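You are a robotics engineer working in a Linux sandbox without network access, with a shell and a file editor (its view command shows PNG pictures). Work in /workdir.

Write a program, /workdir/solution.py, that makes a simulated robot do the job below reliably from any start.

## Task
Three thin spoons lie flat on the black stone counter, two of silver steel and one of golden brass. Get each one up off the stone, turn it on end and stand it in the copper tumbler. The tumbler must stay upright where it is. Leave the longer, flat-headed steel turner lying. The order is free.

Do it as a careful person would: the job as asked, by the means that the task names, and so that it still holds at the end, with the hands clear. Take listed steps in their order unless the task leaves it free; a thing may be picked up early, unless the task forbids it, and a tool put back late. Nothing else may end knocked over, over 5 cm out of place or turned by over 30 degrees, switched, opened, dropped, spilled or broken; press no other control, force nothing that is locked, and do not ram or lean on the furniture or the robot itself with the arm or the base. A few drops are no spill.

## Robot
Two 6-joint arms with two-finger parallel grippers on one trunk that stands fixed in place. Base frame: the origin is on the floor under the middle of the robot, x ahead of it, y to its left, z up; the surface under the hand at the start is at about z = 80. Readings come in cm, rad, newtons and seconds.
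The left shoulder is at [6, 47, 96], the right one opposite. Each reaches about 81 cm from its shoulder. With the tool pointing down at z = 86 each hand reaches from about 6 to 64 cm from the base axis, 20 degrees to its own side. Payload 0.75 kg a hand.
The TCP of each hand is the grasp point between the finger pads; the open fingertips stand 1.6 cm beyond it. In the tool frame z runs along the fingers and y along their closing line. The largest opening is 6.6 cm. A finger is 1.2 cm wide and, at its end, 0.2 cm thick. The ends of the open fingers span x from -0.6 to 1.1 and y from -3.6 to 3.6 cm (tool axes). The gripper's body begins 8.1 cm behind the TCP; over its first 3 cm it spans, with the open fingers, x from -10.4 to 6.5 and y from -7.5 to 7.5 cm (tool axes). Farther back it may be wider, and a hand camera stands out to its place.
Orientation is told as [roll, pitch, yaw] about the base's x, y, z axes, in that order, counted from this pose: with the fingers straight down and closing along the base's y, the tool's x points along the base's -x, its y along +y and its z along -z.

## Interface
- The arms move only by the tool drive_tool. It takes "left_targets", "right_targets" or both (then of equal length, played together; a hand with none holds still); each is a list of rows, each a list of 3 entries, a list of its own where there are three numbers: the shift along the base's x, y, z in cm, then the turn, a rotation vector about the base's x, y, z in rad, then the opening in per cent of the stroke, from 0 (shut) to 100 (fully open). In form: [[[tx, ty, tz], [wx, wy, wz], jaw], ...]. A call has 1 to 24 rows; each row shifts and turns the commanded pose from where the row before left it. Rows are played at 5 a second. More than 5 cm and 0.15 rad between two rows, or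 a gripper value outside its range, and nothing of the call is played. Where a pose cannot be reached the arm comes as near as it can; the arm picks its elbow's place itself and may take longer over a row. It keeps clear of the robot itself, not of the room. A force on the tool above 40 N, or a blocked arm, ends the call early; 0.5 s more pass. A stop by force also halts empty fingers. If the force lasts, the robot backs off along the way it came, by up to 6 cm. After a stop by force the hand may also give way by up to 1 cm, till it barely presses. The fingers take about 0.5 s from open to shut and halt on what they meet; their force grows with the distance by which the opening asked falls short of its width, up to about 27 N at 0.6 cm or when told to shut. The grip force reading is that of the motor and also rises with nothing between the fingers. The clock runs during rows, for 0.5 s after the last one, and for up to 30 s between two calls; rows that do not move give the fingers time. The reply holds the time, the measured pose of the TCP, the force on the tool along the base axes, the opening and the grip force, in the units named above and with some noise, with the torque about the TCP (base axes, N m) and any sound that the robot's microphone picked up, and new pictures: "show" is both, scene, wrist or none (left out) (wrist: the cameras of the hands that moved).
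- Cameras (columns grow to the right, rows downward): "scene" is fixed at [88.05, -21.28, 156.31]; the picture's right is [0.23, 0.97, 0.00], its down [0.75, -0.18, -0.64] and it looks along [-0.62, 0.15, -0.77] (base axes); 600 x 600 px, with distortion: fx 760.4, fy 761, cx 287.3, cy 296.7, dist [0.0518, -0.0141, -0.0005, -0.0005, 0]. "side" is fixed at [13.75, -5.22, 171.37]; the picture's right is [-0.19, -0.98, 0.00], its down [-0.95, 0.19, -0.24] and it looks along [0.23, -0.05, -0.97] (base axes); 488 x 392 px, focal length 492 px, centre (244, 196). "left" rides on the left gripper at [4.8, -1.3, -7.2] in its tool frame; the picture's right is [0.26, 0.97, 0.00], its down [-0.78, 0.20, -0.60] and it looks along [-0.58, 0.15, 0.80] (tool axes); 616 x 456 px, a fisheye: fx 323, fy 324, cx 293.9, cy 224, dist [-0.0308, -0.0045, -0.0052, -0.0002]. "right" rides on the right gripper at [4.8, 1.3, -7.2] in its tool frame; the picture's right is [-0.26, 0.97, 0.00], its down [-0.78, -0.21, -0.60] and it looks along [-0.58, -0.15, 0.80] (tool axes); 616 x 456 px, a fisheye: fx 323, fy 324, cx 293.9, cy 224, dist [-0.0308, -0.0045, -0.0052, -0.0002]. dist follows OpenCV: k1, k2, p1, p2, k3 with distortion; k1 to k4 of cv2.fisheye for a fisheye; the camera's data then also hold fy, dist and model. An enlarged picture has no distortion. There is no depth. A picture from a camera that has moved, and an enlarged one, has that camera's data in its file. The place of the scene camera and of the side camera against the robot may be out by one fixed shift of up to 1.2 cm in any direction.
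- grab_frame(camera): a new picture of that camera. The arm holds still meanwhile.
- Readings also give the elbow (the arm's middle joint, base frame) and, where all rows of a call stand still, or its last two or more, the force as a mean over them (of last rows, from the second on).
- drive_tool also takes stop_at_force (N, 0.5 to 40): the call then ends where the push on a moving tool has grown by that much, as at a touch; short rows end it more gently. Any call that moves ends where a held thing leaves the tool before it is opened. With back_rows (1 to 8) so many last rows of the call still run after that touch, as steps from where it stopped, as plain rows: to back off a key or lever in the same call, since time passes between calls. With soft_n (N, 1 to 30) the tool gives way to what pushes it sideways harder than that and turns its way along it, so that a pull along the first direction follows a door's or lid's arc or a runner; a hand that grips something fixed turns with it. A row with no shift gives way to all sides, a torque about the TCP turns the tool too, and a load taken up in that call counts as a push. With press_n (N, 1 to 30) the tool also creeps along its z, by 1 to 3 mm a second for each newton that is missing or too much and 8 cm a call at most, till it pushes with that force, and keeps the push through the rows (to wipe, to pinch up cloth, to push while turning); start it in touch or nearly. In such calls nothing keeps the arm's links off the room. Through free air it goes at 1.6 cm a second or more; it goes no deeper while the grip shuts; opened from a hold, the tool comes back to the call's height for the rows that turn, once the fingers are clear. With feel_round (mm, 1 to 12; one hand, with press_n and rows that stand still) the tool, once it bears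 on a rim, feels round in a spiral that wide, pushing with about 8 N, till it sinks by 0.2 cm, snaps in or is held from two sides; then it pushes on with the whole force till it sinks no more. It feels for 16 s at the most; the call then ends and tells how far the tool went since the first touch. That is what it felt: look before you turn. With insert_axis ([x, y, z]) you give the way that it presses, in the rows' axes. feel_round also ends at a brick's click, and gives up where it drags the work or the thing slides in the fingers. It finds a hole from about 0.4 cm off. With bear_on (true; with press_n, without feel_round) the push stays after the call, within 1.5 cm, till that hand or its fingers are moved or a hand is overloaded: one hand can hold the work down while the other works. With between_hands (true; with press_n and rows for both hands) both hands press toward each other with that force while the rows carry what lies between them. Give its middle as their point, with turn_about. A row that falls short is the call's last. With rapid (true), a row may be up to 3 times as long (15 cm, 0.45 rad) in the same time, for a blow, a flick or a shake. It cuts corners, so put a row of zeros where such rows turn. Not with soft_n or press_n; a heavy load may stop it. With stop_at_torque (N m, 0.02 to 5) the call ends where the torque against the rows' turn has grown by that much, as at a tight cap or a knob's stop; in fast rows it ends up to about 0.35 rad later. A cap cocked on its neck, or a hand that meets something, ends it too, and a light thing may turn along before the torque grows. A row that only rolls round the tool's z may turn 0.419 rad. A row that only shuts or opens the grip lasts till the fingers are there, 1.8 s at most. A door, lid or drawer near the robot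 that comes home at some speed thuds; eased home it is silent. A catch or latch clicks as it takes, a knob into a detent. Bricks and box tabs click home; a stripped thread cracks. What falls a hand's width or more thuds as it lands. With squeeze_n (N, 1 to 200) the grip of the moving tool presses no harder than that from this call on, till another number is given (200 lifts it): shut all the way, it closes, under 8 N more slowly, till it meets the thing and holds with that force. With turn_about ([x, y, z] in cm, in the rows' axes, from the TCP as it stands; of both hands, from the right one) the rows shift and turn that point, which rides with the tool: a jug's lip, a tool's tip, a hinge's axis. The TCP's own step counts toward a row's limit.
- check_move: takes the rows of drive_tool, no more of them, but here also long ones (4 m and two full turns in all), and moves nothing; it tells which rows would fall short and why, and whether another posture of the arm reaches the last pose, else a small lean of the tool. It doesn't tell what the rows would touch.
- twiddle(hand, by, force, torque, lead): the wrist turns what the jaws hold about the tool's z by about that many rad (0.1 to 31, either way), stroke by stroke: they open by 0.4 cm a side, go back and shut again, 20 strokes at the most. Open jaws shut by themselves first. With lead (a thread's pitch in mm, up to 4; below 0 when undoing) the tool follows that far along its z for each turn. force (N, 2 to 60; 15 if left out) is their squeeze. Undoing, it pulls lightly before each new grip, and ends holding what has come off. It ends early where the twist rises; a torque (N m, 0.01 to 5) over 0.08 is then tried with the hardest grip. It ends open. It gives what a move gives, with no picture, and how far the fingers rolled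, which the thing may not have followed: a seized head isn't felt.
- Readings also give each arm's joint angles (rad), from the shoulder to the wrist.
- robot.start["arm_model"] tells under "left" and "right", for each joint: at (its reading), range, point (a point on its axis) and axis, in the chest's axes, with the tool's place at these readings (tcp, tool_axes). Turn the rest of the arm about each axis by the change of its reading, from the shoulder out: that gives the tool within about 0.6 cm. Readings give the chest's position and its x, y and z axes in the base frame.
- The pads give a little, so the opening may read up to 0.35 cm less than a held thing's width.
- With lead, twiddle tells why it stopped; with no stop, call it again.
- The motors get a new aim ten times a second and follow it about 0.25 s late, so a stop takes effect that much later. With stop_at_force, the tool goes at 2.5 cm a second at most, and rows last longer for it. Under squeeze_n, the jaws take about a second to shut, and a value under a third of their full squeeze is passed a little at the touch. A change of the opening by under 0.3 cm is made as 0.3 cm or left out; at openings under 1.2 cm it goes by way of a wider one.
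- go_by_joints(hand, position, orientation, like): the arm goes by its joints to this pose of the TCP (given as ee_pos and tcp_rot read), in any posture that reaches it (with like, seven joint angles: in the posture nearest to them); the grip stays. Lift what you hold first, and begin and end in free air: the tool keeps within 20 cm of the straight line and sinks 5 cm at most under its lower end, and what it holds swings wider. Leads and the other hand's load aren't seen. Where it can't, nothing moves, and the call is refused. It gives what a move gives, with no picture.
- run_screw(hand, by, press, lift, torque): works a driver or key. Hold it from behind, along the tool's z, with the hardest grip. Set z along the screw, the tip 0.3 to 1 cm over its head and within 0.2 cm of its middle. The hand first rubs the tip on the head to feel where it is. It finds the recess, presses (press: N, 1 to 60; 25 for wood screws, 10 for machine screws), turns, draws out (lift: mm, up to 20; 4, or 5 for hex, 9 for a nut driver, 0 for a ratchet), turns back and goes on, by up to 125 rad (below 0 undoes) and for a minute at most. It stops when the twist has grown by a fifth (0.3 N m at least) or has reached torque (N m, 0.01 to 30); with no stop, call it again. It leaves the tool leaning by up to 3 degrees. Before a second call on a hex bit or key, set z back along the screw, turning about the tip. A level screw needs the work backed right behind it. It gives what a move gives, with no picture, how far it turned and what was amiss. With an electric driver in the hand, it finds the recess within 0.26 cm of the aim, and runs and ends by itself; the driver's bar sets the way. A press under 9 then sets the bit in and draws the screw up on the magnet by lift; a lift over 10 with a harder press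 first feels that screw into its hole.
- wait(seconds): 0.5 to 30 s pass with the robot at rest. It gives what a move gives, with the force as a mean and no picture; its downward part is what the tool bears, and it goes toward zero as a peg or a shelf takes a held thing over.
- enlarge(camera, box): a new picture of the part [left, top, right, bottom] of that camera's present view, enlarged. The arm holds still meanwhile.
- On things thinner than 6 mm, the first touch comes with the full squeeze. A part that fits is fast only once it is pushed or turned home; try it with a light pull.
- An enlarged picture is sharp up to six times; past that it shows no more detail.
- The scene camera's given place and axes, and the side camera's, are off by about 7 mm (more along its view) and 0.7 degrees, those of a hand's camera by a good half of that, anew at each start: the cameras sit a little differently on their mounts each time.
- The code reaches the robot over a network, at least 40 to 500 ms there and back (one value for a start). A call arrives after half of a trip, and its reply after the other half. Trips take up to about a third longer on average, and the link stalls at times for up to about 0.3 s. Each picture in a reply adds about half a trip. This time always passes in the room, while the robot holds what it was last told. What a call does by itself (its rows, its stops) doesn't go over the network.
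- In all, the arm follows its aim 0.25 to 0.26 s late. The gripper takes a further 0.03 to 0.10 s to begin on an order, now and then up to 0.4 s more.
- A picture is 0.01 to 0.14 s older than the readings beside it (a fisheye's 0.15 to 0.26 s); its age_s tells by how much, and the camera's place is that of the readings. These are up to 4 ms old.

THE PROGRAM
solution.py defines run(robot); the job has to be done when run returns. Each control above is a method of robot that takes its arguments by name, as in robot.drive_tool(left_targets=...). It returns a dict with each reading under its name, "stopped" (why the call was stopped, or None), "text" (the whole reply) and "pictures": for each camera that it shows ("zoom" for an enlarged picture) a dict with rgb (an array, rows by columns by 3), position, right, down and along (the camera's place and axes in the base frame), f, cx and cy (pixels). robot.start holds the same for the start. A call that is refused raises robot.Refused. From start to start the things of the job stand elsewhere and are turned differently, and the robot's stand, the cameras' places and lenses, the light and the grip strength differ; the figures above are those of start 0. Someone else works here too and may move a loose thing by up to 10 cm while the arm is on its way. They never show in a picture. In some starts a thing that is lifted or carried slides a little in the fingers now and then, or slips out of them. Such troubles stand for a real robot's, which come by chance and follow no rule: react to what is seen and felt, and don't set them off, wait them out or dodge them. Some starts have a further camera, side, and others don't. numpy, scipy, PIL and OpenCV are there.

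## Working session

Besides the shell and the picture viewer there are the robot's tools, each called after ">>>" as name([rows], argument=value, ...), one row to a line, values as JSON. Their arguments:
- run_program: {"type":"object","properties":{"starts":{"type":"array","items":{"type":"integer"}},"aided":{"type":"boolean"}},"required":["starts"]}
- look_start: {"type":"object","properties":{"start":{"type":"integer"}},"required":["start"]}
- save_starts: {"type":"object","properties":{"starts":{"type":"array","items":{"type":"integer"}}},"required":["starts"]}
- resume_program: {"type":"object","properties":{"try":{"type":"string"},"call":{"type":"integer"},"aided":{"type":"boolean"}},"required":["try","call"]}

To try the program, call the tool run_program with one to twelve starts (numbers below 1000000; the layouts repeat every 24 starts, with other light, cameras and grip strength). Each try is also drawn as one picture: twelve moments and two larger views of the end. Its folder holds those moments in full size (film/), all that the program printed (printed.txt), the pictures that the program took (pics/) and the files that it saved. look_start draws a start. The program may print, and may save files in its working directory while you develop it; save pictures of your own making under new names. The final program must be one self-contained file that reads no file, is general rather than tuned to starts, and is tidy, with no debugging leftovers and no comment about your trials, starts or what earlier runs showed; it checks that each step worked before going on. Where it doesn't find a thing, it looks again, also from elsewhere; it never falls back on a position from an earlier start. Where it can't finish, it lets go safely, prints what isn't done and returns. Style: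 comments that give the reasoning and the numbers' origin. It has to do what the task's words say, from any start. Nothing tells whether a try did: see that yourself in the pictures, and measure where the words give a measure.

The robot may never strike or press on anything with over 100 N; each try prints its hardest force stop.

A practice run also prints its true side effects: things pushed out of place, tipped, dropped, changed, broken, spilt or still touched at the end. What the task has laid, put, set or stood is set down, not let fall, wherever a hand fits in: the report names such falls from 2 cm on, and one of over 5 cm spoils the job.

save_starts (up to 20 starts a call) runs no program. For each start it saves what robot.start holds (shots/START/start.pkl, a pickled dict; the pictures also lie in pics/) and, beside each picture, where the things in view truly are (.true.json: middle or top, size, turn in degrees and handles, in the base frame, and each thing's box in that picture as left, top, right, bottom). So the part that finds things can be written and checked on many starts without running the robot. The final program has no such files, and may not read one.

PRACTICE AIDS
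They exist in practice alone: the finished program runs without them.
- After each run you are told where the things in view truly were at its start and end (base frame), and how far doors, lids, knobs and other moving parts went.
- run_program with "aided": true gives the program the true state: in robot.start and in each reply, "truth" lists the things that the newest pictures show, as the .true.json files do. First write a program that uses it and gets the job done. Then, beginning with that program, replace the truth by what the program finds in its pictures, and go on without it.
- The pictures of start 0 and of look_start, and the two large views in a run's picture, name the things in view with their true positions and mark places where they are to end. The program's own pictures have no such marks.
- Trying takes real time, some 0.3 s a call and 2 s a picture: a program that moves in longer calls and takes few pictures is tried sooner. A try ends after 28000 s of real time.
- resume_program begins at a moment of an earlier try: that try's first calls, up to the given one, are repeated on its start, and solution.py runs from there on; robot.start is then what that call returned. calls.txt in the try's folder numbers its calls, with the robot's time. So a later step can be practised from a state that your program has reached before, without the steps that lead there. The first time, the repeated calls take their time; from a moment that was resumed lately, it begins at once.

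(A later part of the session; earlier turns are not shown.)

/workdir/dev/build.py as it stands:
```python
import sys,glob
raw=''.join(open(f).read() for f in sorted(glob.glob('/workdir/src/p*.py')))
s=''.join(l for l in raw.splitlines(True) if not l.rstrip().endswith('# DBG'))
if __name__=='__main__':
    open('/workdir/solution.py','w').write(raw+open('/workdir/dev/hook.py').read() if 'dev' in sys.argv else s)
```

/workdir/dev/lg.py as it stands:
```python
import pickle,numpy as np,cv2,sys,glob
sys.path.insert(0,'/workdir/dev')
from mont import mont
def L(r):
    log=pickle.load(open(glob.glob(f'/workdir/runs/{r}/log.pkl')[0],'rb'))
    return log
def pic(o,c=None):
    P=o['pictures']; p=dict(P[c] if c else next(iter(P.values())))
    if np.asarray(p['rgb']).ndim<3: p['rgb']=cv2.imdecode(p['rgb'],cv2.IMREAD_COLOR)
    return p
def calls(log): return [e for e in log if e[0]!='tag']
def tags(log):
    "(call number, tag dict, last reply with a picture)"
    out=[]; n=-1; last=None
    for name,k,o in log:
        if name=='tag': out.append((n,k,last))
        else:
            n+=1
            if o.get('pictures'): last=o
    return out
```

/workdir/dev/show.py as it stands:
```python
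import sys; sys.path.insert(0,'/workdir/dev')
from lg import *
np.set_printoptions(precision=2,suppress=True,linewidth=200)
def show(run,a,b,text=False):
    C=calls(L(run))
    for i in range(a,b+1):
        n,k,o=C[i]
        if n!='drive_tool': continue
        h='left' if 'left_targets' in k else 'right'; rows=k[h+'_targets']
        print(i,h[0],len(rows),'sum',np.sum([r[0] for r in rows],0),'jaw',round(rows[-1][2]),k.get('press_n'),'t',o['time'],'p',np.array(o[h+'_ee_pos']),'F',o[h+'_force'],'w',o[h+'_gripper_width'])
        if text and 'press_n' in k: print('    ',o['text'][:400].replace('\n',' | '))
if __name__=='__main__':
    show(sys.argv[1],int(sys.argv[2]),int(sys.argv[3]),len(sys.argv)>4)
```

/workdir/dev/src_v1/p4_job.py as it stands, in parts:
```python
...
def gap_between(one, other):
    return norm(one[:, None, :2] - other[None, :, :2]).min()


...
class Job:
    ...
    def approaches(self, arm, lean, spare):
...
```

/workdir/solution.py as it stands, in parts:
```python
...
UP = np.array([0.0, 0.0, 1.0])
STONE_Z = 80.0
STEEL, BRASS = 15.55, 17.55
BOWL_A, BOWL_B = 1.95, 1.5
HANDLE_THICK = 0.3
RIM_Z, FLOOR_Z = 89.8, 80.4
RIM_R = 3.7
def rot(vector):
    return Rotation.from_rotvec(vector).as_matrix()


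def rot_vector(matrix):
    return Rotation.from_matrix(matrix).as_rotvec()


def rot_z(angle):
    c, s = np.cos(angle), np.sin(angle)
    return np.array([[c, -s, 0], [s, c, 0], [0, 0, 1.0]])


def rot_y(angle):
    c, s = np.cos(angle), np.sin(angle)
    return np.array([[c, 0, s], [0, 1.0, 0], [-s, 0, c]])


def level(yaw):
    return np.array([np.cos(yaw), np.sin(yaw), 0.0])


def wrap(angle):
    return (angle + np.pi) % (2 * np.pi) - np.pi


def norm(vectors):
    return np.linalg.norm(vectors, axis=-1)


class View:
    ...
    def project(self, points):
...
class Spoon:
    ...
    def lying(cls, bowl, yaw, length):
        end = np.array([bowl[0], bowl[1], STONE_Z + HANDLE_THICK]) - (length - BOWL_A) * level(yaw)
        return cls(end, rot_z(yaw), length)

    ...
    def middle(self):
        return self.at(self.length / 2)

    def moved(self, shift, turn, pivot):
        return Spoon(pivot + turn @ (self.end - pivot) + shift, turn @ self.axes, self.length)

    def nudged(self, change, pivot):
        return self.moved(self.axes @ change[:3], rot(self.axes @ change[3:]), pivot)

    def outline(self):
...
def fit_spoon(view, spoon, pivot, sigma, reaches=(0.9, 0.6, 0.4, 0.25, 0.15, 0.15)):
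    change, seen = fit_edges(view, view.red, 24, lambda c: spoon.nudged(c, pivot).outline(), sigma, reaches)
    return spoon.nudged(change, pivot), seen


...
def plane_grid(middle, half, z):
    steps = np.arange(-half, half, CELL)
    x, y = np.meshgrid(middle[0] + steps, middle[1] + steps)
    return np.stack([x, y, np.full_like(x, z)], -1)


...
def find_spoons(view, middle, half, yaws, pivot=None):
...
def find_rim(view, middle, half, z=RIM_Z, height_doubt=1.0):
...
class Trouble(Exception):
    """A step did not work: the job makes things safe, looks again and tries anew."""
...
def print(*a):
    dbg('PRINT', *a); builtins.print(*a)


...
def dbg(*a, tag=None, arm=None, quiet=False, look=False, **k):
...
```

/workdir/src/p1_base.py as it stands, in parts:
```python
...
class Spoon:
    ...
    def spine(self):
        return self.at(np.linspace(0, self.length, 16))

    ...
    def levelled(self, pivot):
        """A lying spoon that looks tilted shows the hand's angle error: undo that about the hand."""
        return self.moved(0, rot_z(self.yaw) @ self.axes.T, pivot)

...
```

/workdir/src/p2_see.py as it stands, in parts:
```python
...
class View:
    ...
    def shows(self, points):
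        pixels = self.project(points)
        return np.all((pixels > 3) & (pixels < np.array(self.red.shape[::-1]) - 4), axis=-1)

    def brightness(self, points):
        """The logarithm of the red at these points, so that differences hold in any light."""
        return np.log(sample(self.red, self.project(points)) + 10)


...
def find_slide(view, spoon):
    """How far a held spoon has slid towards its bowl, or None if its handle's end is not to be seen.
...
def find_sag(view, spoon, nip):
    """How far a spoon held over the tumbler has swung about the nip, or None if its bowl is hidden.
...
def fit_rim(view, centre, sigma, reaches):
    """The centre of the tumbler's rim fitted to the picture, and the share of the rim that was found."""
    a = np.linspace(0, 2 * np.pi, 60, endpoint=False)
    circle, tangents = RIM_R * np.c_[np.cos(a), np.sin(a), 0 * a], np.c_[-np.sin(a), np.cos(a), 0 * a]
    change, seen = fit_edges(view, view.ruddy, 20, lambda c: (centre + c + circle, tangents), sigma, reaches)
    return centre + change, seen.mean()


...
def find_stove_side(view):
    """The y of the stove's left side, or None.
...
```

```bash
cd /workdir && tail -40 solution.py | head -60; grep -n "def run" solution.py; python3 dev/show.py 008_start14 160 182
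```

```text
def dbg(*a, tag=None, arm=None, quiet=False, look=False, **k):
    extra = ""
    if look and "truth" in _R.start:
        arm.look()
    if tag:
        k = {n: (dict(end=v.end, axes=v.axes, length=v.length) if isinstance(v, Spoon) else v) for n, v in k.items()}
        if arm is not None:
            k.update(arm=arm.name, nip=arm.nip, axes=arm.axes, held=None if arm.held is None else dict(end=arm.held.end, axes=arm.held.axes, length=arm.held.length))
        _R.log.append(("tag", dict(name=tag, **k), None))
    T = _R.last.get("truth") or []
    if tag in ("over", "bottom", "after"):
        cup = [t for t in T if t["name"] == "copper tumbler"]
        for t in T:
            if cup and "spoon" in t["name"] and t["centre"][2] > 82:
                extra += " T(%s y%d t%d f%.1f)" % ((np.array(t["centre"]) - cup[0]["centre"])[:2].round(1), t["yaw"], t["tilt"], t["foot_top_z"][0])
    if not quiet:
        line = " ".join(map(str, ["%d|" % (sum(n != "tag" for n, _, _ in _R.log) - 1), *a, extra]))
        _LINES.append(re.sub(r"np.float64\(([^)]*)\)", r"\1", line))


_run = run


def run(robot):
    global _R
    np.set_printoptions(precision=1, suppress=True, linewidth=250)
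    _R = Rec(robot)
    try:
        _run(_R)
    finally:
        pickle.dump(_R.log, open("log.pkl", "wb")); open("dbg.txt", "w").write("\n".join(_LINES) + "\n")


def _run(robot):
    job = Job(robot)
    job.room.rim = np.array([t for t in robot.start["truth"] if t["name"] == "copper tumbler"][0]["centre"][:2] + [RIM_Z])
    arm = job.arms[1]
    arm.travel(np.array([33, -46, 115.0]), attitude(0, 0.65))
    arm.look()
862:    def run(self):
877:def run(robot):
935:def run(robot):
160 r 24 sum [-12.16   5.    11.79] jaw 0 None t 301.3 p [ 28.17 -13.87  97.48] F [0.3, -2.5, -8.6] w 0.82
161 r 24 sum [-1.1  14.99 19.45] jaw 0 None t 306.8 p [ 27.38   1.48 117.94] F [-0.8, -5.1, 0.2] w 0.82
162 r 6 sum [-0.68  1.93 -7.34] jaw 0 None t 308.7 p [ 26.6    4.1  109.11] F [1.6, 30.5, 3.5] w 0.82
163 r 5 sum [ 0.39 -1.39 -2.73] jaw 0 None t 310.3 p [ 26.72   2.4  106.49] F [-0.1, 24.7, 1.4] w 0.82
165 r 2 sum [ 0.23  0.36 -0.11] jaw 0 None t 311.6 p [ 26.94   2.4  106.7 ] F [-0.5, -9.2, -6.2] w 0.82
167 r 5 sum [ 0.05  0.49 -1.82] jaw 0 None t 313.4 p [ 26.99   2.75 106.41] F [-1.9, -6.3, 1.3] w 0.82
168 r 8 sum [-0.    0.14 -4.03] jaw 0 None t 315.6 p [ 27.07   3.   102.2 ] F [0.6, -7.1, 2.5] w 0.82
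169 r 8 sum [ 1.94 -0.11 -3.24] jaw 0 None t 317.9 p [28.93  2.64 99.26] F [-1.8, -4.8, 2.6] w 0.82
170 r 7 sum [ 1.42  0.25 -2.82] jaw 0 None t 319.9 p [30.78  2.81 97.75] F [-2.4, -7.5, 10.4] w 0.82
171 r 6 sum [-0.43  0.08 -2.41] jaw 0 None t 321.8 p [31.06  2.98 97.04] F [-0.5, -9.8, 19.3] w 0.82
172 r 6 sum [-0.71 -0.09 -1.7 ] jaw 0 None t 323.6 p [30.89  2.92 95.53] F [6.4, 4.6, 20.6] w 0.77
174 r 3 sum [0. 0. 0.] jaw 33 None t 325.3 p [29.56  2.83 92.45] F [-0.1, 2.5, 4.7] w 2.16
175 r 7 sum [-3.  0.  7.] jaw 33 None t 327.3 p [26.42  2.8  97.01] F [0.7, -2.5, -8.9] w 2.16
176 r 6 sum [ 1.47  0.09 11.37] jaw 100 None t 329.1 p [ 27.98   3.53 108.  ] F [1.6, -2.6, -8.4] w 6.6
178 r 24 sum [ -0.65 -23.13   0.93] jaw 100 None t 334.8 p [ 27.46 -19.41 110.92] F [5.7, 17.0, 5.6] w 6.6
179 r 24 sum [ -0.78 -27.39   0.57] jaw 100 None t 340.2 p [ 26.74 -47.24 112.17] F [9.9, 1.2, 10.0] w 6.6
180 r 2 sum [0. 0. 0.] jaw 100 None t 341.3 p [ 26.73 -47.3  112.16] F [10.0, 0.9, 9.2] w 6.6
```

```bash
cd /workdir && cat > src/p3_move.py <<'E'


# ---------------------------------------------------------------------------------------------
# What is known of the counter.
# ---------------------------------------------------------------------------------------------

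COUNTER = np.array([48.0, 0.0])     # the middle of the part that the arms reach


class Room:
    def __init__(self):
        self.stove_side = -30.0     # the y at which the stove begins; cautious until it is seen
        self.rim = None             # the centre of the tumbler's rim
        self.rim_is_rough = True    # until a hand's camera has measured it
        self.stood = 0
        self.lean_to = None         # the heading in which the standing spoons lean
        self.lying = []
        self.views = []             # the pictures in which they were sought
        self.failures = []          # (place of a spoon, grasp that failed on it)

    def note_spoons(self, view, nip=None):
        """Add the lying spoons that a picture shows beyond doubt."""
        self.views.append(view)
        for spoon, match, sides in find_spoons(view, COUNTER, 56, np.radians(np.arange(0, 360, 4)), nip):
            spoon = spoon if nip is None else spoon.levelled(nip)
            on_counter = 22 < spoon.middle[0] < 80 and abs(spoon.middle[1]) < 55
            # Two cameras may differ by some cm about the same spoon, but hardly about its heading.
            known = any(norm(s.middle - spoon.middle) < 6 and abs(wrap(s.yaw - spoon.yaw)) < 0.4 for s in self.lying)
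            if match > 0.56 and sides > 0.75 and on_counter and not known:
                self.lying.append(spoon)

    def note_tumbler(self, views):
        """Whether the pictures show the tumbler. A measured place stays unless they are over 4 cm from it."""
        rims = [rim for rim in (find_rim(view, COUNTER, 42, 0.01) for view in views) if rim is not None]
        if rims and (self.rim_is_rough or gap_between(rims, self.rim) > 4):
            self.rim = np.mean([rim for rim in rims if norm(rim - rims[0]) < 6], axis=0)
            self.rim_is_rough = True
        return bool(rims)

    def failed_on(self, spoon):
        return [grasp for place, grasp in self.failures if norm(place - spoon.middle) < 4]

    def worth_trying(self):
        return [spoon for spoon in self.lying if len(self.failed_on(spoon)) < 5]

    def is_bare(self, target):
        """Whether nothing bright, such as the turner, lies within 4 cm of a spoon's new place."""
        spoons = np.vstack([spoon.spine for spoon in self.lying] or [target.spine + 100])
        plane = plane_grid(target.middle, 13, STONE_Z)
        for view in self.views:
            top = cv2.medianBlur(view.brightness(plane), 5)
            bright = plane[top > np.median(top) + 0.8]      # over twice as bright as the stone
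            bright = bright[norm(bright[:, None, :2] - spoons[:, :2]).min(axis=1) > 4]
            tumbler_pixels = (RIM_R + 1.8) * view.focal[0] / norm(view.eye - self.rim)
            bright = bright[norm(view.project(bright) - view.project(self.rim)) > tumbler_pixels]
            if len(bright) and gap_between(bright, target.spine) < 4:
                return False
        return True

    def clearance(self, points):
        """The least distance of these points from what stands higher than the stone."""
        x, y, z = points.T
        gaps = [np.maximum(x - 20, z - STONE_Z - 4),                                # the robot's own table
                np.max([48 - x, y - self.stove_side, z - STOVE_Z - 5], axis=0)]     # the stove with its grates
        if self.rim is not None:
            gaps.append(np.maximum(norm(points[:, :2] - self.rim[:2]) - RIM_R, z - RIM_Z))
            if self.lean_to is not None:
                handles = self.rim + RIM_R * level(self.lean_to)
                gaps.append(np.maximum(norm(points[:, :2] - handles[:2]) - 3.0, z - STONE_Z - BRASS))
        return np.min(gaps)


# ---------------------------------------------------------------------------------------------
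# Moving. A pose is the place of the nip, where the very fingertips meet, and the tool's axes.
# ---------------------------------------------------------------------------------------------

DOWN = np.diag([-1.0, 1.0, -1.0])   # the tool's axes at orientation zero
NIP = np.array([0.55, 0.0, 1.5])    # in the tool frame, as the hands' cameras show it
OPEN = 6.6
STILL = ([0, 0, 0], [0, 0, 0])


def attitude(heading, lean):
    """Tool axes with the camera facing this heading and the fingers swung that way from straight down."""
    return rot_z(heading) @ rot_y(-lean) @ DOWN


def hand_hull(jaw):
    """Points on the outside of a hand, in tool axes from the nip, after the robot's given measures."""
    fingers = [(x, side * (jaw / 2 + 0.3 + 3.5 * t), 1.6 - 9.7 * t) for t in np.linspace(0, 1, 6)
               for x in (-0.6 - 3.5 * t, 1.1 + 2.5 * t) for side in (-1, 0, 1)]
    rail = list(product((-4.5, 0, 4.5), (-7.5, -4, 0, 4, 7.5), (-8.1, -11.1)))
    motor = list(product((-10.4, -7.5, 6.5), (-3.2, 0, 3.2), (-8.1, -11.1)))
    camera = list(product((3.3, 6.5), (-3, 0, 3), (-6.5,)))
    wrist = [(4.5 * np.cos(a), 4.5 * np.sin(a), z) for z in (-14, -18, -22) for a in np.arange(8) * np.pi / 4]
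    return np.array(fingers + rail + motor + camera + wrist) - NIP


class Arm:
    """One arm: its geometry, read from the robot's own model, and its moves."""

    def __init__(self, robot, name, room):
        self.robot, self.name, self.room = robot, name, room
        self.reading = robot.start
        self.jaw = OPEN
        self.held = None            # the spoon in the fingers, in tool axes from the nip
        self.taken_at = None        # the pose in which it was pinched
        model = robot.start["arm_model"][name]
        self.real = [i for i, axis in enumerate(model["axis"]) if norm(axis) > 0.5]     # one joint is a dummy
        self.limits = np.array(model["range"])[self.real]
        points, at = np.array(model["point"])[self.real], np.array(model["at"])[self.real]
        self.shoulder = np.array(robot.start["chest position"]) + points[1]
        self.sign = np.sign(model["axis"][0][2])        # the arms count their turning joints in mirror image
        upper = points[2] - points[1]
        self.upper, self.fore = norm(upper), norm(points[4] - points[2])
        self.hand = np.array([0, 0, norm(model["tcp"] - points[4])]) + NIP
        self.crank = np.arctan2(upper @ level(self.sign * at[0]), upper[2]) - at[1]     # the elbow is set off

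    @property
    def axes(self):
        return Rotation.from_euler("xyz", self.reading[self.name + "_tcp_rot"]).as_matrix() @ DOWN

    @property
    def nip(self):
        return np.array(self.reading[self.name + "_ee_pos"]) + self.axes @ NIP

    @property
    def joints(self):
        return np.array(self.reading[self.name + "_joint angles"])[self.real]

    @property
    def width(self):
        return self.reading[self.name + "_gripper_width"]

    @property
    def spoon(self):
        """The held spoon in the base frame."""
        return self.held.moved(self.nip, self.axes)

    def in_tool(self, spoon):
        return spoon.moved(-self.nip).moved(0, self.axes.T)

    def chain(self, q):
        """Elbow, wrist, nip and tool axes at the joint angles q."""
        base = rot_z(self.sign * q[0])
        fore = base @ rot_y(q[1] + q[2])
        axes = fore @ rot_z(self.sign * q[3]) @ rot_y(q[4]) @ rot_z(self.sign * q[5])
        elbow = self.shoulder + self.upper * (base @ rot_y(q[1] + self.crank))[:, 2]
        wrist = elbow + self.fore * fore[:, 2]
        return elbow, wrist, wrist + axes @ self.hand, axes

    def solve(self, nip, axes, spare=0.3):
        """The joint angles for a pose, elbow up and wrist well bent, or None.

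        spare is the room (cm) kept for later corrections; at the 15 cm from the wrist to the
        fingers each cm of it is 0.07 rad at the joints' limits.
        """
        wrist = nip - axes @ self.hand - self.shoulder
        span = norm(wrist)
        if not 12 < span < self.upper + self.fore - spare:
            return None
        yaw = np.arctan2(wrist[1], wrist[0])
        bend = np.arccos((span ** 2 - self.upper ** 2 - self.fore ** 2) / (2 * self.upper * self.fore))
        lift = np.arccos(wrist[2] / span) - np.arctan2(self.fore * np.sin(bend), self.upper + self.fore * np.cos(bend))
        m = (rot_z(yaw) @ rot_y(lift + bend)).T @ axes
        q = np.array([self.sign * yaw, lift - self.crank, bend + self.crank, self.sign * np.arctan2(m[1, 2], m[0, 2]),
                      np.arccos(np.clip(m[2, 2], -1, 1)), self.sign * np.arctan2(m[2, 1], -m[2, 0])])
        margin = 0.02 + 0.07 * spare
        inside = np.all(q > self.limits[:, 0] + margin) and np.all(q < self.limits[:, 1] - margin)
        return q if inside and q[4] > 0.2 + margin else None

    def body(self, q, hull):
        """Points on the hand and along the forearm's underside."""
        elbow, wrist, nip, axes = self.chain(q)
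        return np.vstack([nip + hull @ axes.T, np.linspace(wrist, elbow, 7) - 4 * UP])

    def reaches(self, poses, spare, jaw=None):
        """The postures for poses in a row, or None. With a jaw, the hand must also be clear of the room."""
        postures = [self.solve(nip, axes, spare) for nip, axes in poses]
        if any(q is None for q in postures) or np.abs(np.diff(postures, axis=0)).max(initial=0) > 0.7:
            return None
        if jaw is not None:
            hull = hand_hull(jaw)
            if min(self.room.clearance(self.body(q, hull)) for q in postures) < 0.8 + 0.6 * spare:
                return None
        return np.array(postures)

    def route(self, goal):
        """Poses from here to the posture goal, lifted over what is in the way.

        The tool turns as it would if the joints went evenly, so no joint meets its limit. Its place
        is drawn from that wide arc as near to the straight line as the reach allows. A held spoon
        goes low for most of the way, so that it can't fall far.
        """
        hull, centre = hand_hull(self.jaw), np.zeros(3)
        if self.held is not None:
            hull, centre = np.vstack([hull, self.held.spine]), self.held.middle

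        def room_at(q):
            points = self.body(q, hull)
            return min(self.room.clearance(points), points[:, 2].min() - STONE_Z)

        share = np.linspace(0, 1, 25)
        index = np.arange(len(share))
        poses = [self.chain(q)[2:] for q in self.joints + np.outer(share, goal - self.joints)]
        arc = np.array([nip + axes @ centre for nip, axes in poses])
        line = arc[0] + np.outer(share, arc[-1] - arc[0])
        if self.held is not None:
            line[:, 2] = np.maximum(arc[0, 2] - 25 * share, arc[-1, 2] - 40 * (1 - share)).clip(arc[[0, -1], 2].min())
        # 4.5 cm covers the soft arm's lag; near the ends no more room can be asked than they have.
        at_ends = np.minimum(room_at(self.joints) + 12 * share, room_at(goal) + 12 * (1 - share)) - 0.2
        for margin, straight in product((4.5, 3.0, 1.5), (1.0, 0.6, 0.3, 0.0)):
            path, need = arc + straight * (line - arc), np.minimum(margin, at_ends)

            def posture(i, lift):
                return self.solve(path[i] - poses[i][1] @ centre + lift * UP, poses[i][1], 0.1)

            def fits(i, lift):
                q = posture(i, lift)
                return q is not None and room_at(q) > need[i]

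            lifts = np.array([next((lift for lift in range(24) if fits(i, lift)), np.inf) for i in index])
            if np.isinf(lifts).any():
                continue
            lifts = np.max(lifts - 1.5 * np.abs(index[:, None] - index), axis=1)    # ramps instead of steps
            lifted = [posture(i, lifts[i]) for i in index]
            if all(q is not None for q in lifted) and np.abs(np.diff(lifted, axis=0)).max() < 0.45:
                return [self.chain(q)[2:] for q in lifted + [goal]]
        raise Trouble("there is no free way for the %s arm" % self.name)

    def play(self, steps, **options):
        """Play (shift, turn) steps with the present jaw. Returns whether they ran to their end."""
        rows = [[list(map(float, shift)), list(map(float, turn)), 100 * self.jaw / OPEN] for shift, turn in steps]
        for first in range(0, len(rows), 24):
            self.reading = self.robot.drive_tool(**{self.name + "_targets": rows[first:first + 24]}, **options)
            if self.reading["stopped"]: dbg("STOP", self.reading["stopped"][:90])  # DBG
            if self.held is not None and self.width < 0.25:     # half of the thinnest part of a handle
                self.held = None
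                raise Trouble("the spoon slipped out of the fingers")
            if self.reading["stopped"]:
                return False
        return True

    def follow(self, poses, stride=3.5, swing=0.13):
        """Go through poses in rows of at most this size.

        The rows start from the measured pose but add to the commanded one. So each call also makes
        up for the sag and friction that the last one left.
        """
        steps, last, last_axes = [], self.nip - self.axes @ NIP, self.axes
        for nip, axes in poses:
            tcp = nip - axes @ NIP
            shift, turn = tcp - last, rot_vector(axes @ last_axes.T)
            count = int(max(norm(shift) / stride, norm(turn) / swing)) + 1
            steps += [(shift / count, turn / count)] * count
            last, last_axes = tcp, axes
        return self.play(steps + [STILL])

    def move(self, nip, axes, stride=1.5, within=1.0, tries=2):
        """Go straight to a pose near by. Friction alone can trip the force limit, so one stop is forgiven."""
        stops = 0
        for _ in range(tries):
            while not self.follow([(nip, axes)], stride, 0.04 * stride):
                stops += 1
                if stops > 1:
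                    raise Trouble("the %s arm was stopped: %s" % (self.name, self.reading["stopped"]))
            if norm(self.nip - nip) < within:
                break

    def rise(self, height):
        goal, axes = self.nip + height * UP, self.axes
        for _ in range(5):
            self.follow([(goal + 0.7 * UP, axes)], 1.2)     # friction swallows the first part of the way
            if self.nip[2] > goal[2] - 1:
                return
        raise Trouble("the %s hand does not rise" % self.name)

    def travel(self, nip, axes):
        goal = self.solve(nip, axes, 0.15)
        if goal is None:
            raise Trouble("a pose is out of the %s arm's reach" % self.name)
        for _ in range(3):
            poses, kept = self.route(goal), [(self.nip, self.axes)]
            for pose, after in zip(poses, poses[1:]):       # thinned out to about one pose a row
                if norm(after[0] - kept[-1][0]) > 3.4 or norm(rot_vector(after[1] @ kept[-1][1].T)) > 0.125:
                    kept.append(pose)
            if self.follow(kept[1:] + poses[-1:]):
                return
            self.rise(2)
        raise Trouble("the %s arm was stopped on its way" % self.name)

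    def grip(self, jaw):
        self.jaw = jaw
        self.play([STILL] * 3)

    def press(self, jaw, rows):
        """Bear on the stone while the fingers go to this opening; 6 N stands out from the friction."""
        self.jaw = jaw
        return self.play([STILL] * rows, press_n=6, insert_axis=[0, 0, -1])

    def look(self):
        return View(self.robot.grab_frame(camera=self.name)["pictures"][self.name])

    def park(self):
        """Go high up before the shoulder, where the hand hides nothing of the counter."""
        home = self.shoulder + [20, 0, 12]
        self.jaw = OPEN
        if norm(self.nip - home) > 5:
            self.travel(home, attitude(0, 0))
E
cat > src/p4_plan.py <<'E'


# ---------------------------------------------------------------------------------------------
# Planning: which arm takes a spoon how, and from which side it comes to the tumbler.
# ---------------------------------------------------------------------------------------------

GRIP_AT = 2.6       # from the handle's end; with the bowl on the floor the nip is 3.5 cm over the rim
PINCH_Z = STONE_Z + HANDLE_THICK / 2
PICK_JAW = 3.4      # leaves 1.2 cm on each side of a handle
HOVER = 2.0         # the height of a spoon's tip over the rim while the hand takes aim

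# The more the fingers lean towards the bowl, the less the hand has to turn to hang the spoon; the
# less they lean, the better their ends lie against the handle's edges. Best first.
LEANS = np.radians([20, 30, 10])

# For the first, second and third spoon: how far ahead of the floor's middle its tip goes, and its
# tilt. Each handle is let go close to the far side of the rim, so all come to lean the same way,
# and each bowl goes down 1 cm before the last one instead of onto it.
PLACES = [(0.7, 0.13), (-0.3, 0.19), (-1.2, 0.24)]

Grasp = namedtuple("Grasp", "arm along swing lean")         # swing: the hand's heading less the spoon's
Plan = namedtuple("Plan", "cost grasp approach target")     # a heading to the tumbler, or else a new place


def grasp_poses(spoon, grasp, back=1.0):
    """The poses for looking at a spoon, over it and pinching it.

    To show the whole spoon, the first is set back to its rear end, and farther the more the hand
    leans; back is the share of that way to go.
    """
    heading = spoon.yaw + grasp.swing
    axes = attitude(heading, grasp.lean)
    point = np.append(spoon.at(grasp.along)[:2], PINCH_Z)
    behind = np.max((point - spoon.spine) @ level(heading))
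    way = back * max(behind - 1.2 + 6.5 * grasp.lean, 0)
    return [(point - way * level(heading) + 7 * UP, axes), (point + 4 * UP, axes), (point, axes)]


def looking_pose(spoon, grasp, spare):
    """The best pose for looking that the arm reaches, and what it lacks of the whole way back; or None."""
    for back in (1.0, 0.6, 0.3):
        poses = grasp_poses(spoon, grasp, back)
        if grasp.arm.reaches(poses[:2], spare / 2, OPEN) is not None:
            return poses[0], 1 - back
    return None


def in_hand(lean, length):
    """Where a spoon will sit in a hand that takes it from behind with this lean."""
    axes = attitude(0, lean).T
    return Spoon(axes @ [-GRIP_AT, 0, HANDLE_THICK / 2], axes, length)


def hang(held, tip, approach, tilt=0.0):
    """The pose that has the held spoon's tip at this place and its handle upright but for a tilt ahead."""
    pitch = np.arctan2(held.axes[2, 0], -held.axes[0, 0])
    axes = attitude(approach + np.pi, pitch - np.pi / 2 + tilt)
    return tip - axes @ held.tip, axes


def strain(postures):
    """A cost for a nearly straight wrist or elbow, which answer small corrections with wide swings."""
    return 2 * max(0, 0.7 - postures[:, 4].min()) + max(0, 0.9 - postures[:, 2].min())


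class Planner:
    """Costs are in about rad of awkwardness; a failure with the same grasp counts as 1."""

    def __init__(self, arms, room):
        self.arms, self.room = arms, room
        self.approaches = {(arm, lean): self.approach(arm, lean) for arm in arms for lean in LEANS}

    def approach(self, arm, lean):
        """The cost and heading of the best way to the tumbler, or None; best is the way the spoons lean."""
        room, found = self.room, []
        tilt = PLACES[min(room.stood, 2)][1]
        stages = ((BRASS, HOVER + 8, 0), (STEEL, HOVER, 0), (BRASS, HOVER, tilt), (STEEL, -DEPTH, tilt))
        for approach in np.radians(np.arange(-150, 151, 10)):
            poses = [hang(in_hand(lean, length), room.rim + height * UP, approach, t) for length, height, t in stages]
            postures = arm.reaches(poses, 2.5 if room.rim_is_rough else 1.8)
            if postures is not None:
                found.append((abs(wrap(approach - (room.lean_to or 0))) + strain(postures), approach))
        return min(found, default=None)

    def grasp_cost(self, spoon, grasp, spare):
        postures = grasp.arm.reaches(grasp_poses(spoon, grasp)[1:], spare, PICK_JAW)
        look = None if postures is None else looking_pose(spoon, grasp, spare)
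        return None if look is None else strain(postures) + look[1] + self.room.failed_on(spoon).count(grasp)

    def standing(self, spoon, spare):
        """The best plan to take a spoon from behind its handle and stand it, or None."""
        plans = []
        for arm, (rank, lean) in product(self.arms, enumerate(LEANS)):
            grasp, way = Grasp(arm, GRIP_AT, 0, lean), self.approaches[arm, lean]
            cost = None if way is None else self.grasp_cost(spoon, grasp, spare)
            if cost is not None:
                plans.append(Plan(cost + way[0] + 0.25 * rank, grasp, way[1], None))
        return min(plans, key=lambda plan: plan.cost, default=None)

    def shifting(self, spoon, spare):
        """The best plan to lay a spoon where it can be stood from, or None.

        For this, any grip on the handle will do: from either end, and askew by up to 0.6 rad, as
        the closing fingers square the spoon.
        """
        grasps = []
        for arm, along, flip, skew, lean in product(self.arms, (GRIP_AT, 5, 7.5, spoon.length - 5.5), (0, np.pi),
                                                    (0, -0.3, 0.3, -0.6, 0.6), np.radians([15, 0, 30, -15, 40])):
            grasp = Grasp(arm, along, flip + skew, lean)
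            cost = self.grasp_cost(spoon, grasp, spare)
            if cost is not None:
                grasps.append((cost + abs(lean - 0.25) + 2 * abs(skew), grasp))
        grasps.sort(key=lambda pair: pair[0])
        targets = [Spoon.lying((x, y), spoon.length / 2, yaw, spoon.length) for x, y, yaw
                   in product(range(38, 56, 4), range(-32, 33, 4), np.radians(np.arange(-180, 180, 20)))]
        efforts = [norm(t.middle - spoon.middle) / 20 + abs(wrap(t.yaw - spoon.yaw)) / 4 for t in targets]
        best = None
        for effort, target in sorted(zip(efforts, targets), key=lambda pair: pair[0]):
            if not grasps or (best and effort + grasps[0][0] > best.cost):
                break
            then = self.standing(target, 3.5) if self.has_room(target, spoon) else None
            if then is None:
                continue
            for cost, grasp in grasps:
                total = effort + cost + then.cost / 2
                if best and total > best.cost:
                    break
                if grasp.arm.reaches(grasp_poses(target, squared(grasp))[1:], 1.5, PICK_JAW) is not None:
                    if self.room.is_bare(target):
                        best = Plan(total, grasp, None, target)
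                    break
        return best

    def has_room(self, target, spoon):
        """Whether a new place is well on the counter and in view, and leaves the hand 6 cm all round."""
        x, y, _ = target.spine.T
        others = [other for other in self.room.lying if norm(other.middle - spoon.middle) > 4]
        return (x.min() > 35 and np.abs(y).max() < 37 and self.room.clearance(target.spine) > 6
                and all(gap_between(target.spine, other.spine) > 6 for other in others))

    def plan(self, spoon, spare):
        """A shift takes a further pick, so it is worth it only where standing at once costs over 2."""
        standing = self.standing(spoon, spare)
        if standing and standing.cost < 2:
            return standing
        return self.shifting(spoon, spare) or standing


def squared(grasp):
    """A grasp as it is once the fingers have shut and turned the spoon square."""
    return grasp._replace(swing=np.pi * round(grasp.swing / np.pi))
E
git -C . status >/dev/null 2>&1; rm src/p4_job.py
cat > src/p5_job.py <<'E'


# ---------------------------------------------------------------------------------------------
# At the stone: picking a spoon up and laying it down.
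# ---------------------------------------------------------------------------------------------

def sight_spoon(spoon, grasp):
    """Find a spoon with the hand's camera, also where someone has moved it by up to 10 cm."""
    arm, look = grasp.arm, looking_pose(spoon, grasp, 0.3)
    if look is None:
        raise Trouble("the %s hand has no room to look at the spoon" % arm.name)
    arm.travel(*look[0])
    yaws, found = spoon.yaw + np.radians(np.arange(-24, 25, 4)), []
    for seen, match, sides in find_spoons(arm.look(), spoon.at(spoon.length - BOWL_A), 22, yaws, arm.nip):
        off = norm(seen.middle - spoon.middle)
        # In the expected place the handle is proof enough: a bowl over the counter's edge shows badly.
        if (match > 0.55 and off < 11) or (match > 0.25 and sides > 0.8 and off < 3.5):
            found.append((off / 20 - match, seen))
    dbg("sight", [(round(f[0], 2), (f[1].middle - spoon.middle).round(1).tolist(), f[1].length) for f in found], tag="sight", arm=arm)  # DBG
    if not found:
        raise Trouble("there is no spoon where one was seen")
    return min(found, key=lambda pair: pair[0])[1]


def track(arm, spoon):
    """The lying spoon fitted anew from closer by, where the fingers hide about half of it."""
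    view = arm.look()
    spoon, seen = fit_spoon(view, spoon, arm.nip, [0.6, 0.6, 0.4, 0.01, 0.02, 0.05])
    shown = view.shows(spoon.outline()[0])
    end, sides, bowl = ((seen & shown)[part].sum() / max(shown[part].sum(), 4)
                        for part in (Spoon.END, Spoon.SIDES, Spoon.BOWL))
    dbg("  track", round(end, 2), round(sides, 2), round(bowl, 2), quiet=sides > 0.5 and end + bowl > 0.5)  # DBG
    if sides < 0.4 or end + bowl < 0.4:
        raise Trouble("the spoon is no longer under the hand")
    return spoon


def straddle(spoon, grasp):
    """Bring the open fingertips down to the stone on both sides of the handle, by eye."""
    arm = grasp.arm
    point, axes = grasp_poses(spoon.levelled(arm.nip), grasp)[2]

    def go(height, stride):
        if not arm.follow([(point + height * UP, axes)], stride, 0.04 * stride):
            raise Trouble("the hand met something on its way down")

    go(4, 1.5)
    if norm(arm.nip - point - 4 * UP) > 2:
        go(4, 1.5)
    for height in (2.2, 1.8, 1.6, 1.6):     # above the centimetre by which the arm may sink too far
        go(height, 1.0)
        spoon = track(arm, spoon)
        flat = spoon.levelled(arm.nip)
        point, axes = grasp_poses(flat, grasp)[2]
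        point[2] = np.clip(flat.end[2] - HANDLE_THICK / 2, PINCH_Z - 0.5, PINCH_Z + 0.8)
        along, across, above = flat.axes.T @ (arm.nip - point)
        dbg(" near", np.array([along, across, above]), tag="near", arm=arm, spoon=spoon)  # DBG
        if abs(along) < 0.5 and abs(across) < 0.4 and above < 2.8 and norm(rot_vector(axes @ arm.axes.T)) < 0.05:
            break
    # The handle is only 3 mm thick, so the fingers must not close in before they have stopped sinking.
    arm.press(arm.jaw, 10)
    for _ in range(4):
        before = arm.nip[2]
        arm.press(arm.jaw, 5)
        if before - arm.nip[2] < 0.05:
            break
    spoon = track(arm, spoon)
    along, across, above = spoon.axes.T @ (arm.nip - spoon.at(grasp.along))
    dbg(" down", np.array([along, across, above]), "z", arm.nip[2].round(2), tag="down", arm=arm, spoon=spoon)  # DBG
    if abs(along) > 1.3 or abs(across) > 1.0 or above > 0.9:
        raise Trouble("the fingertips came down beside the mark")
    return spoon


def refit(arm, sigma):
    """Measure how the spoon sits in the fingers; a fit without the handle's end, or askew, is left out."""
    spoon, seen = fit_spoon(arm.look(), arm.spoon, arm.nip, sigma, (0.6, 0.4, 0.25, 0.15, 0.15))
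    held = arm.in_tool(spoon)
    if seen[Spoon.END].mean() >= 0.5 and abs(held.axes[1, 0]) < 0.07:
        arm.held = held
    dbg(" refit", held.end, held.axes[:, 0].round(3).tolist(), [round(seen[k].mean(), 2) for k in (Spoon.END, Spoon.SIDES, Spoon.BOWL)], "w", arm.width, tag="refit", arm=arm, spoon=spoon)  # DBG


def pick(spoon, grasp):
    """Pinch a sighted spoon by its handle's edges and lift it."""
    arm, skew = grasp.arm, abs(np.sin(grasp.swing))
    arm.jaw = PICK_JAW + 2 * skew       # a handle that lies askew needs more room
    spoon = straddle(spoon, grasp)
    arm.press(2.0 + 1.5 * skew, 5)      # in two steps, as the tool goes no deeper while the grip shuts
    if not arm.press(0, 6):
        arm.grip(0)                     # a stop by force halts the fingers too
    dbg(" shut w", arm.width, "z", arm.nip[2].round(2))  # DBG
    if not 0.3 < arm.width < 1.15:      # a handle is 0.5 to 0.95 cm wide, and the pads give
        raise Trouble("the fingers did not catch the handle")
    # Shutting has turned the spoon square and pushed it to the middle.
    held = arm.in_tool(spoon)
    ahead, normal = held.axes[:, 0], held.axes[:, 2]
    askew = np.arcsin(ahead[1]) * np.sign(np.cross(normal, ahead)[1])
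    held = held.moved(0, rot(-askew * normal), held.at(-held.end @ ahead))
    arm.held, arm.taken_at = held.moved([0, -held.end[1], 0]), (arm.nip, arm.axes)
    if grasp.swing == 0:
        refit(arm, [0.3, 0.4, 0.1, 0.01, 0.01, 0.02])
    arm.rise(3)
    if grasp.swing == 0:
        refit(arm, [0.3, 0.1, 0.1, 0.01, 0.08, 0.02])   # off the stone, its weight may swing it down


def lay_down(arm, nip, axes):
    """Lay the held spoon on the stone; the pose is one in which it lies there."""
    arm.travel(nip + 3.5 * UP, axes)
    arm.move(nip + UP, axes, 0.8, tries=1)
    for _ in range(3):
        before = arm.nip[2]
        arm.move(nip - 0.2 * UP, axes, 0.4, tries=1)
        above = arm.nip[2] - nip[2]
        if above < 0.3 or (above < 1.0 and before - arm.nip[2] < 0.1):      # arrived, or held up by the stone
            break
    arm.held = None
    arm.grip(2.5)
    arm.rise(5)


# ---------------------------------------------------------------------------------------------
# At the tumbler.
# ---------------------------------------------------------------------------------------------

class Visit:
    """One arm's work over the tumbler. Places are (ahead, left, up) from the centre of the rim."""

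    def __init__(self, arm, approach):
        self.arm, self.room, self.approach = arm, arm.room, approach
        self.bend = np.eye(3)       # how the hand is truly turned against its readings, in tool axes
        self.outlook = None         # a pose from which the empty hand sees the rim

    def sight_rim(self, half):
        centre = find_rim(self.arm.look(), self.room.rim, half, height_doubt=2.0)
        if centre is None:
            self.room.rim_is_rough = True
            raise Trouble("the tumbler is not where it was seen")
        return centre

    def measure(self, held):
        """Measure the rim and the hand's bend, with the empty hand posed as if it held the spoon.

        A bend of 4 degrees puts a spoon's tip 1 cm off. It shows when the hand sinks: the rim then
        seems to move sideways. The hand comes from above to both sightings, so that the joints'
        friction and play are the same in both, and as they will be with the spoon.
        """
        arm, room = self.arm, self.room

        def over(extra):
            return hang(held, np.append(room.rim[:2], RIM_Z + HOVER + extra), self.approach)

        arm.travel(*next((over(extra) for extra in (12, 10) if arm.solve(*over(extra)) is not None), over(8)))
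        for _ in range(3):
            arm.move(*over(8), within=2)
            high, high_nip, before = self.sight_rim(14), arm.nip, room.rim
            room.rim = np.append(high[:2], RIM_Z)
            if gap_between(high, before) < 3:
                break
        arm.move(high_nip - 8 * UP, arm.axes, within=1.5)
        low, sunk = self.sight_rim(4), arm.nip - high_nip
        turn = np.cross(sunk + high - low, sunk) / max(norm(sunk), 4) ** 2
        turn = rot(turn * min(1, 0.12 / (norm(turn) + 1e-9)))       # the readings are off by 7 degrees at most
        room.rim, room.rim_is_rough = arm.nip + turn @ (low - arm.nip), False
        self.bend, self.outlook = arm.axes.T @ turn @ arm.axes, (arm.nip + 2 * UP, arm.axes)
        dbg("rim", room.rim, "high", high, "low", low, "plumb", np.degrees(rot_vector(turn)), tag="rim", arm=arm, plumb=turn)  # DBG

    def pose(self, place, tilt=0.0):
        """The pose that puts the held spoon's tip at this place."""
        tip = self.room.rim + rot_z(self.approach) @ place
        return hang(self.arm.held.moved(0, self.bend), tip, self.approach, tilt)

    def tip(self):
        arm = self.arm
        return rot_z(-self.approach) @ (arm.nip + arm.axes @ self.bend @ arm.held.tip - self.room.rim)

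    def check_rim(self, view):
        """Whether the rim is where it was measured; spoon and fingers hide half of it or more."""
        arm = self.arm
        expected = arm.nip + arm.axes @ self.bend.T @ arm.axes.T @ (self.room.rim - arm.nip)
        centre, share = fit_rim(view, expected, [0.5, 0.5, 0.02], (0.9, 0.6, 0.4, 0.25, 0.15))
        dbg(" over", round(share, 2), centre - expected, "tip", self.tip(), "w", arm.width, tag="over", arm=arm, rim=centre)  # DBG
        if share > 0.2:
            self.room.rim = self.room.rim + centre - expected
        return share > 0.2

    def check_slide(self, view):
        slide = find_slide(view, self.arm.spoon)
        dbg(" slide", slide if slide is None else round(slide, 2), quiet=slide is not None and abs(slide) < 0.3)  # DBG
        if slide is not None:
            self.arm.held = self.arm.held.nudged([slide, 0, 0, 0, 0, 0])

    def hover(self):
        """Carry the spoon over the tumbler, and see whether either has moved on the way."""
        arm = self.arm
        arm.travel(*self.pose([-1, 0, HOVER + 3]))
        arm.move(*self.pose([0, 0, HOVER]), 1.0)
        view = arm.look()
        in_place = self.check_rim(view)
        self.check_slide(view)
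        sag = find_sag(view, arm.spoon, arm.nip)
        dbg(" sag", sag if sag is None else round(np.degrees(sag), 1))  # DBG
        # Where the bowl is hidden, count on the 1.5 degrees that the pads give under the spoon's weight.
        arm.held = arm.held.nudged([0, 0, 0, 0, np.radians(1.5) if sag is None else sag, 0])
        if not in_place:
            # A finger can hide nearly all of the rim; the camera sees past it from its own side.
            aside = np.sign(level(self.approach + np.pi / 2) @ (view.eye - arm.nip))
            arm.move(*self.pose([0, 2.5 * aside, HOVER]), 1.0)
            if not self.check_rim(arm.look()):
                self.room.rim_is_rough = True
                raise Trouble("the tumbler is not under the spoon")

    def centre(self, place, tilt):
        """Bring the tip within 0.4 cm of a place; 1 cm off, the bowl would still pass the rim."""
        for _ in range(5):
            self.arm.move(*self.pose(place, tilt), 1.0, tries=1)
            if gap_between(self.tip(), place) < 0.4:
                break
        dbg(" centred", self.tip(), tag="centred", arm=self.arm, look=True)  # DBG
        if place[2] > 0 and gap_between(self.tip(), place) > 1.0:
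            raise Trouble("the arm can't hold the spoon over its place")

    def lower(self, ahead, left, tilt):
        """Lower the spoon till it stands on something. Returns the height of its tip over the floor.

        The force reading is too rough to feel that, but the soft arm tells it by falling behind:
        1.5 cm is a push of about 8 N. The first, long move takes up the friction.
        """
        arm, lag = self.arm, 0
        arm.move(*self.pose([ahead, left, -4.5], tilt), 0.8, tries=1)
        for _ in range(8):
            height = self.tip()[2]
            lowest = max(-DEPTH, height - (arm.nip[2] - self.room.rim[2] - 1.6))    # the fingers stay off the rim
            if height < lowest + 0.3 or lag > 1.5:
                break
            goal = max(height - 1.2, lowest)
            arm.move(*self.pose([ahead, left, goal], tilt), 0.6, tries=1)
            lag = max(lag + self.tip()[2] - goal, 0)
            dbg("  in", self.tip(), round(lag, 2), tag="in", arm=arm, quiet=lag < 0.5)  # DBG
        if lag > 0.5:
            arm.play([(lag * UP, STILL[1]), STILL])     # or the hand would spring down as it lets go
        self.check_slide(arm.look())
        dbg(" bottom", self.tip(), tag="bottom", arm=arm)  # DBG
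        return self.tip()[2] + DEPTH

    def insert(self):
        """Put the bowl on the floor. Where it lands on another bowl, 1.2 cm up or more, try beside it."""
        foot, tilt = PLACES[min(self.room.stood, 2)]
        start = HOVER
        for ahead, left in ((foot, 0), (foot - 0.8, 0), (foot - 0.4, 0.6), (foot - 0.4, -0.6)):
            self.centre([ahead, left, start], tilt)
            height = self.lower(ahead, left, tilt)
            if height < 1.2:
                return
            start = -1.5
        if height > 3.5:        # up to a bowl's length it rests on the other bowls, well inside
            raise Trouble("the spoon does not go down into the tumbler")

    def stand_spoon(self):
        arm, room = self.arm, self.room
        try:
            self.hover()
            self.insert()
        except Trouble:
            # What slips out right over the tumbler can only go in; the next survey would show otherwise.
            if arm.held is not None or gap_between(arm.nip, room.rim) > RIM_R:
                raise
        arm.held = None
        arm.grip(2.2)           # no wider, beside the other handles
        room.stood += 1
        if room.lean_to is None:
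            room.lean_to = self.approach
        arm.move(arm.nip - 3 * level(self.approach) + 7 * UP, arm.axes, within=3)   # up and away from the handle
        arm.jaw = OPEN
        arm.move(*self.outlook, 2.5, within=3)
        self.sight_rim(4)       # the tumbler is still upright in its place
        dbg(" after", tag="after", arm=arm)  # DBG


# ---------------------------------------------------------------------------------------------
# The job.
# ---------------------------------------------------------------------------------------------

class Job:
    def __init__(self, robot):
        self.robot, self.room = robot, Room()
        self.arms = [Arm(robot, name, self.room) for name in ("left", "right")]
        self.stove_sought = False

    def find_stove(self):
        """The stove stands on the right, beyond the fixed cameras' view; its side is seen to about 3 cm."""
        arm = self.arms[1]
        for y in (-46, -36):
            arm.travel(np.array([33, y, STONE_Z + 35]), attitude(0, 0.65))
            side = find_stove_side(arm.look())
            dbg("stove", side)  # DBG
            if side is not None:
                self.room.stove_side = side + 3
                break
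        self.stove_sought = True

    def survey(self):
        """Look the counter over. Returns whether there is a tumbler and a spoon to work on."""
        room = self.room
        for arm in self.arms:
            arm.park()
        room.lying, room.views = [], []
        for camera in ("scene", "side"):
            if camera in self.robot.start["pictures"]:
                room.note_spoons(View(self.robot.grab_frame(camera=camera)["pictures"][camera]))
        has_tumbler = room.note_tumbler(room.views) or not room.rim_is_rough
        dbg("survey", room.rim, [(s.middle[:2].round(0).tolist(), round(np.degrees(s.yaw)), s.length) for s in room.lying], tag="survey")  # DBG
        # What the fixed cameras miss is sought with the hands' cameras, from well above the handles.
        for arm in self.arms:
            if has_tumbler and (room.worth_trying() or room.stood >= 3):
                break
            for x, y, lean in ((30, 34, 0.1), (40, 32, 0.3), (40, 10, 0.3), (30, 10, 0.1)):
                arm.travel(np.array([x, np.sign(arm.shoulder[1]) * y, STONE_Z + 28]), attitude(0, lean))
                room.note_spoons(arm.look(), arm.nip)
                has_tumbler = has_tumbler or room.note_tumbler(room.views[-1:])
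                dbg("search", room.rim, [(s.middle[:2].round(0).tolist(), round(np.degrees(s.yaw)), s.length) for s in room.lying], tag="search")  # DBG
            arm.park()
        return has_tumbler and bool(room.worth_trying())

    def work_on(self, spoon):
        """Stand a spoon or shift it; the plan is made anew where a closer look shows that it won't do."""
        room = self.room
        for spare in (1.5, 0.8, 0.8):       # less is needed once things have been seen from close by
            planner = Planner(self.arms, room)
            plan = planner.plan(spoon, spare) or planner.plan(spoon, 0.4)
            if plan is None:
                room.failures += [(spoon.middle, None)] * 2
                raise Trouble("a spoon lies out of reach")
            grasp, arm = plan.grasp, plan.grasp.arm
            dbg("PLAN", arm.name, grasp.along, round(grasp.swing, 2), round(np.degrees(grasp.lean)), round(np.degrees(plan.approach)) if plan.target is None else (plan.target.middle[:2], round(np.degrees(plan.target.yaw))))  # DBG
            for other in self.arms:
                if other is not arm:
                    other.park()
            if plan.target is None:
                visit = Visit(arm, plan.approach)
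                visit.measure(in_hand(grasp.lean, spoon.length))
            if planner.grasp_cost(spoon, grasp, 0.3) is None:
                continue
            room.failures.append((spoon.middle, grasp))     # taken back once it has worked
            seen = sight_spoon(spoon, grasp)
            spoon = seen.levelled(arm.nip)
            if arm.reaches(grasp_poses(spoon, grasp)[1:], 0.4, PICK_JAW) is None:
                continue
            pick(seen, grasp)
            if plan.target is None:
                visit.stand_spoon()
            else:
                nip, axes = grasp_poses(plan.target, squared(grasp))[2]
                lay_down(arm, np.append(nip[:2], arm.taken_at[0][2]), axes)
            room.failures.pop()
            return

    def make_safe(self):
        """After trouble: lay a held spoon back where it lay, and take the fingers off the stone."""
        for arm in self.arms:
            if arm.held is not None:
                if gap_between(arm.spoon.tip, self.room.rim) < RIM_R + 1:       # out of the tumbler first
                    arm.rise(max(self.room.rim[2] + 3 - arm.spoon.tip[2], 1))
                lay_down(arm, *arm.taken_at)
            elif arm.nip[2] < STONE_Z + 4:
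                arm.grip(PICK_JAW)
                arm.rise(5)

    def step(self):
        """One round of looking and working. Returns whether there was anything left to do."""
        room = self.room
        self.make_safe()
        if not self.stove_sought:
            self.find_stove()
        if not self.survey():
            return False
        # The spoon nearest to the tumbler goes first, before handles stand in the hand's way.
        self.work_on(min(room.worth_trying(),
                         key=lambda spoon: (len(room.failed_on(spoon)) // 2, gap_between(spoon.spine, room.rim))))
        return True

    def run(self):
        setbacks = (Trouble, self.robot.Refused)
        for _ in range(25):     # three spoons take seven rounds at most where nothing goes wrong
            try:
                if not self.step():
                    break
            except setbacks as trouble:
                print("Trying again:", trouble)
        try:
            self.make_safe()
            for arm in self.arms:
                arm.park()
        except setbacks as trouble:
            print("Not done: the hands are not clear:", trouble)
        missing = max(3 - self.room.stood, len(self.room.lying))
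        if missing:
            print("Not done: %d of the 3 spoons could not be stood in the tumbler." % missing)


def run(robot):
    Job(robot).run()
E
python3 dev/build.py && python3 -m pyflakes solution.py; awk 'length>120' solution.py; wc solution.py
```

```text
 1227  7881 59492 solution.py
python3.13: No module named pyflakes
```

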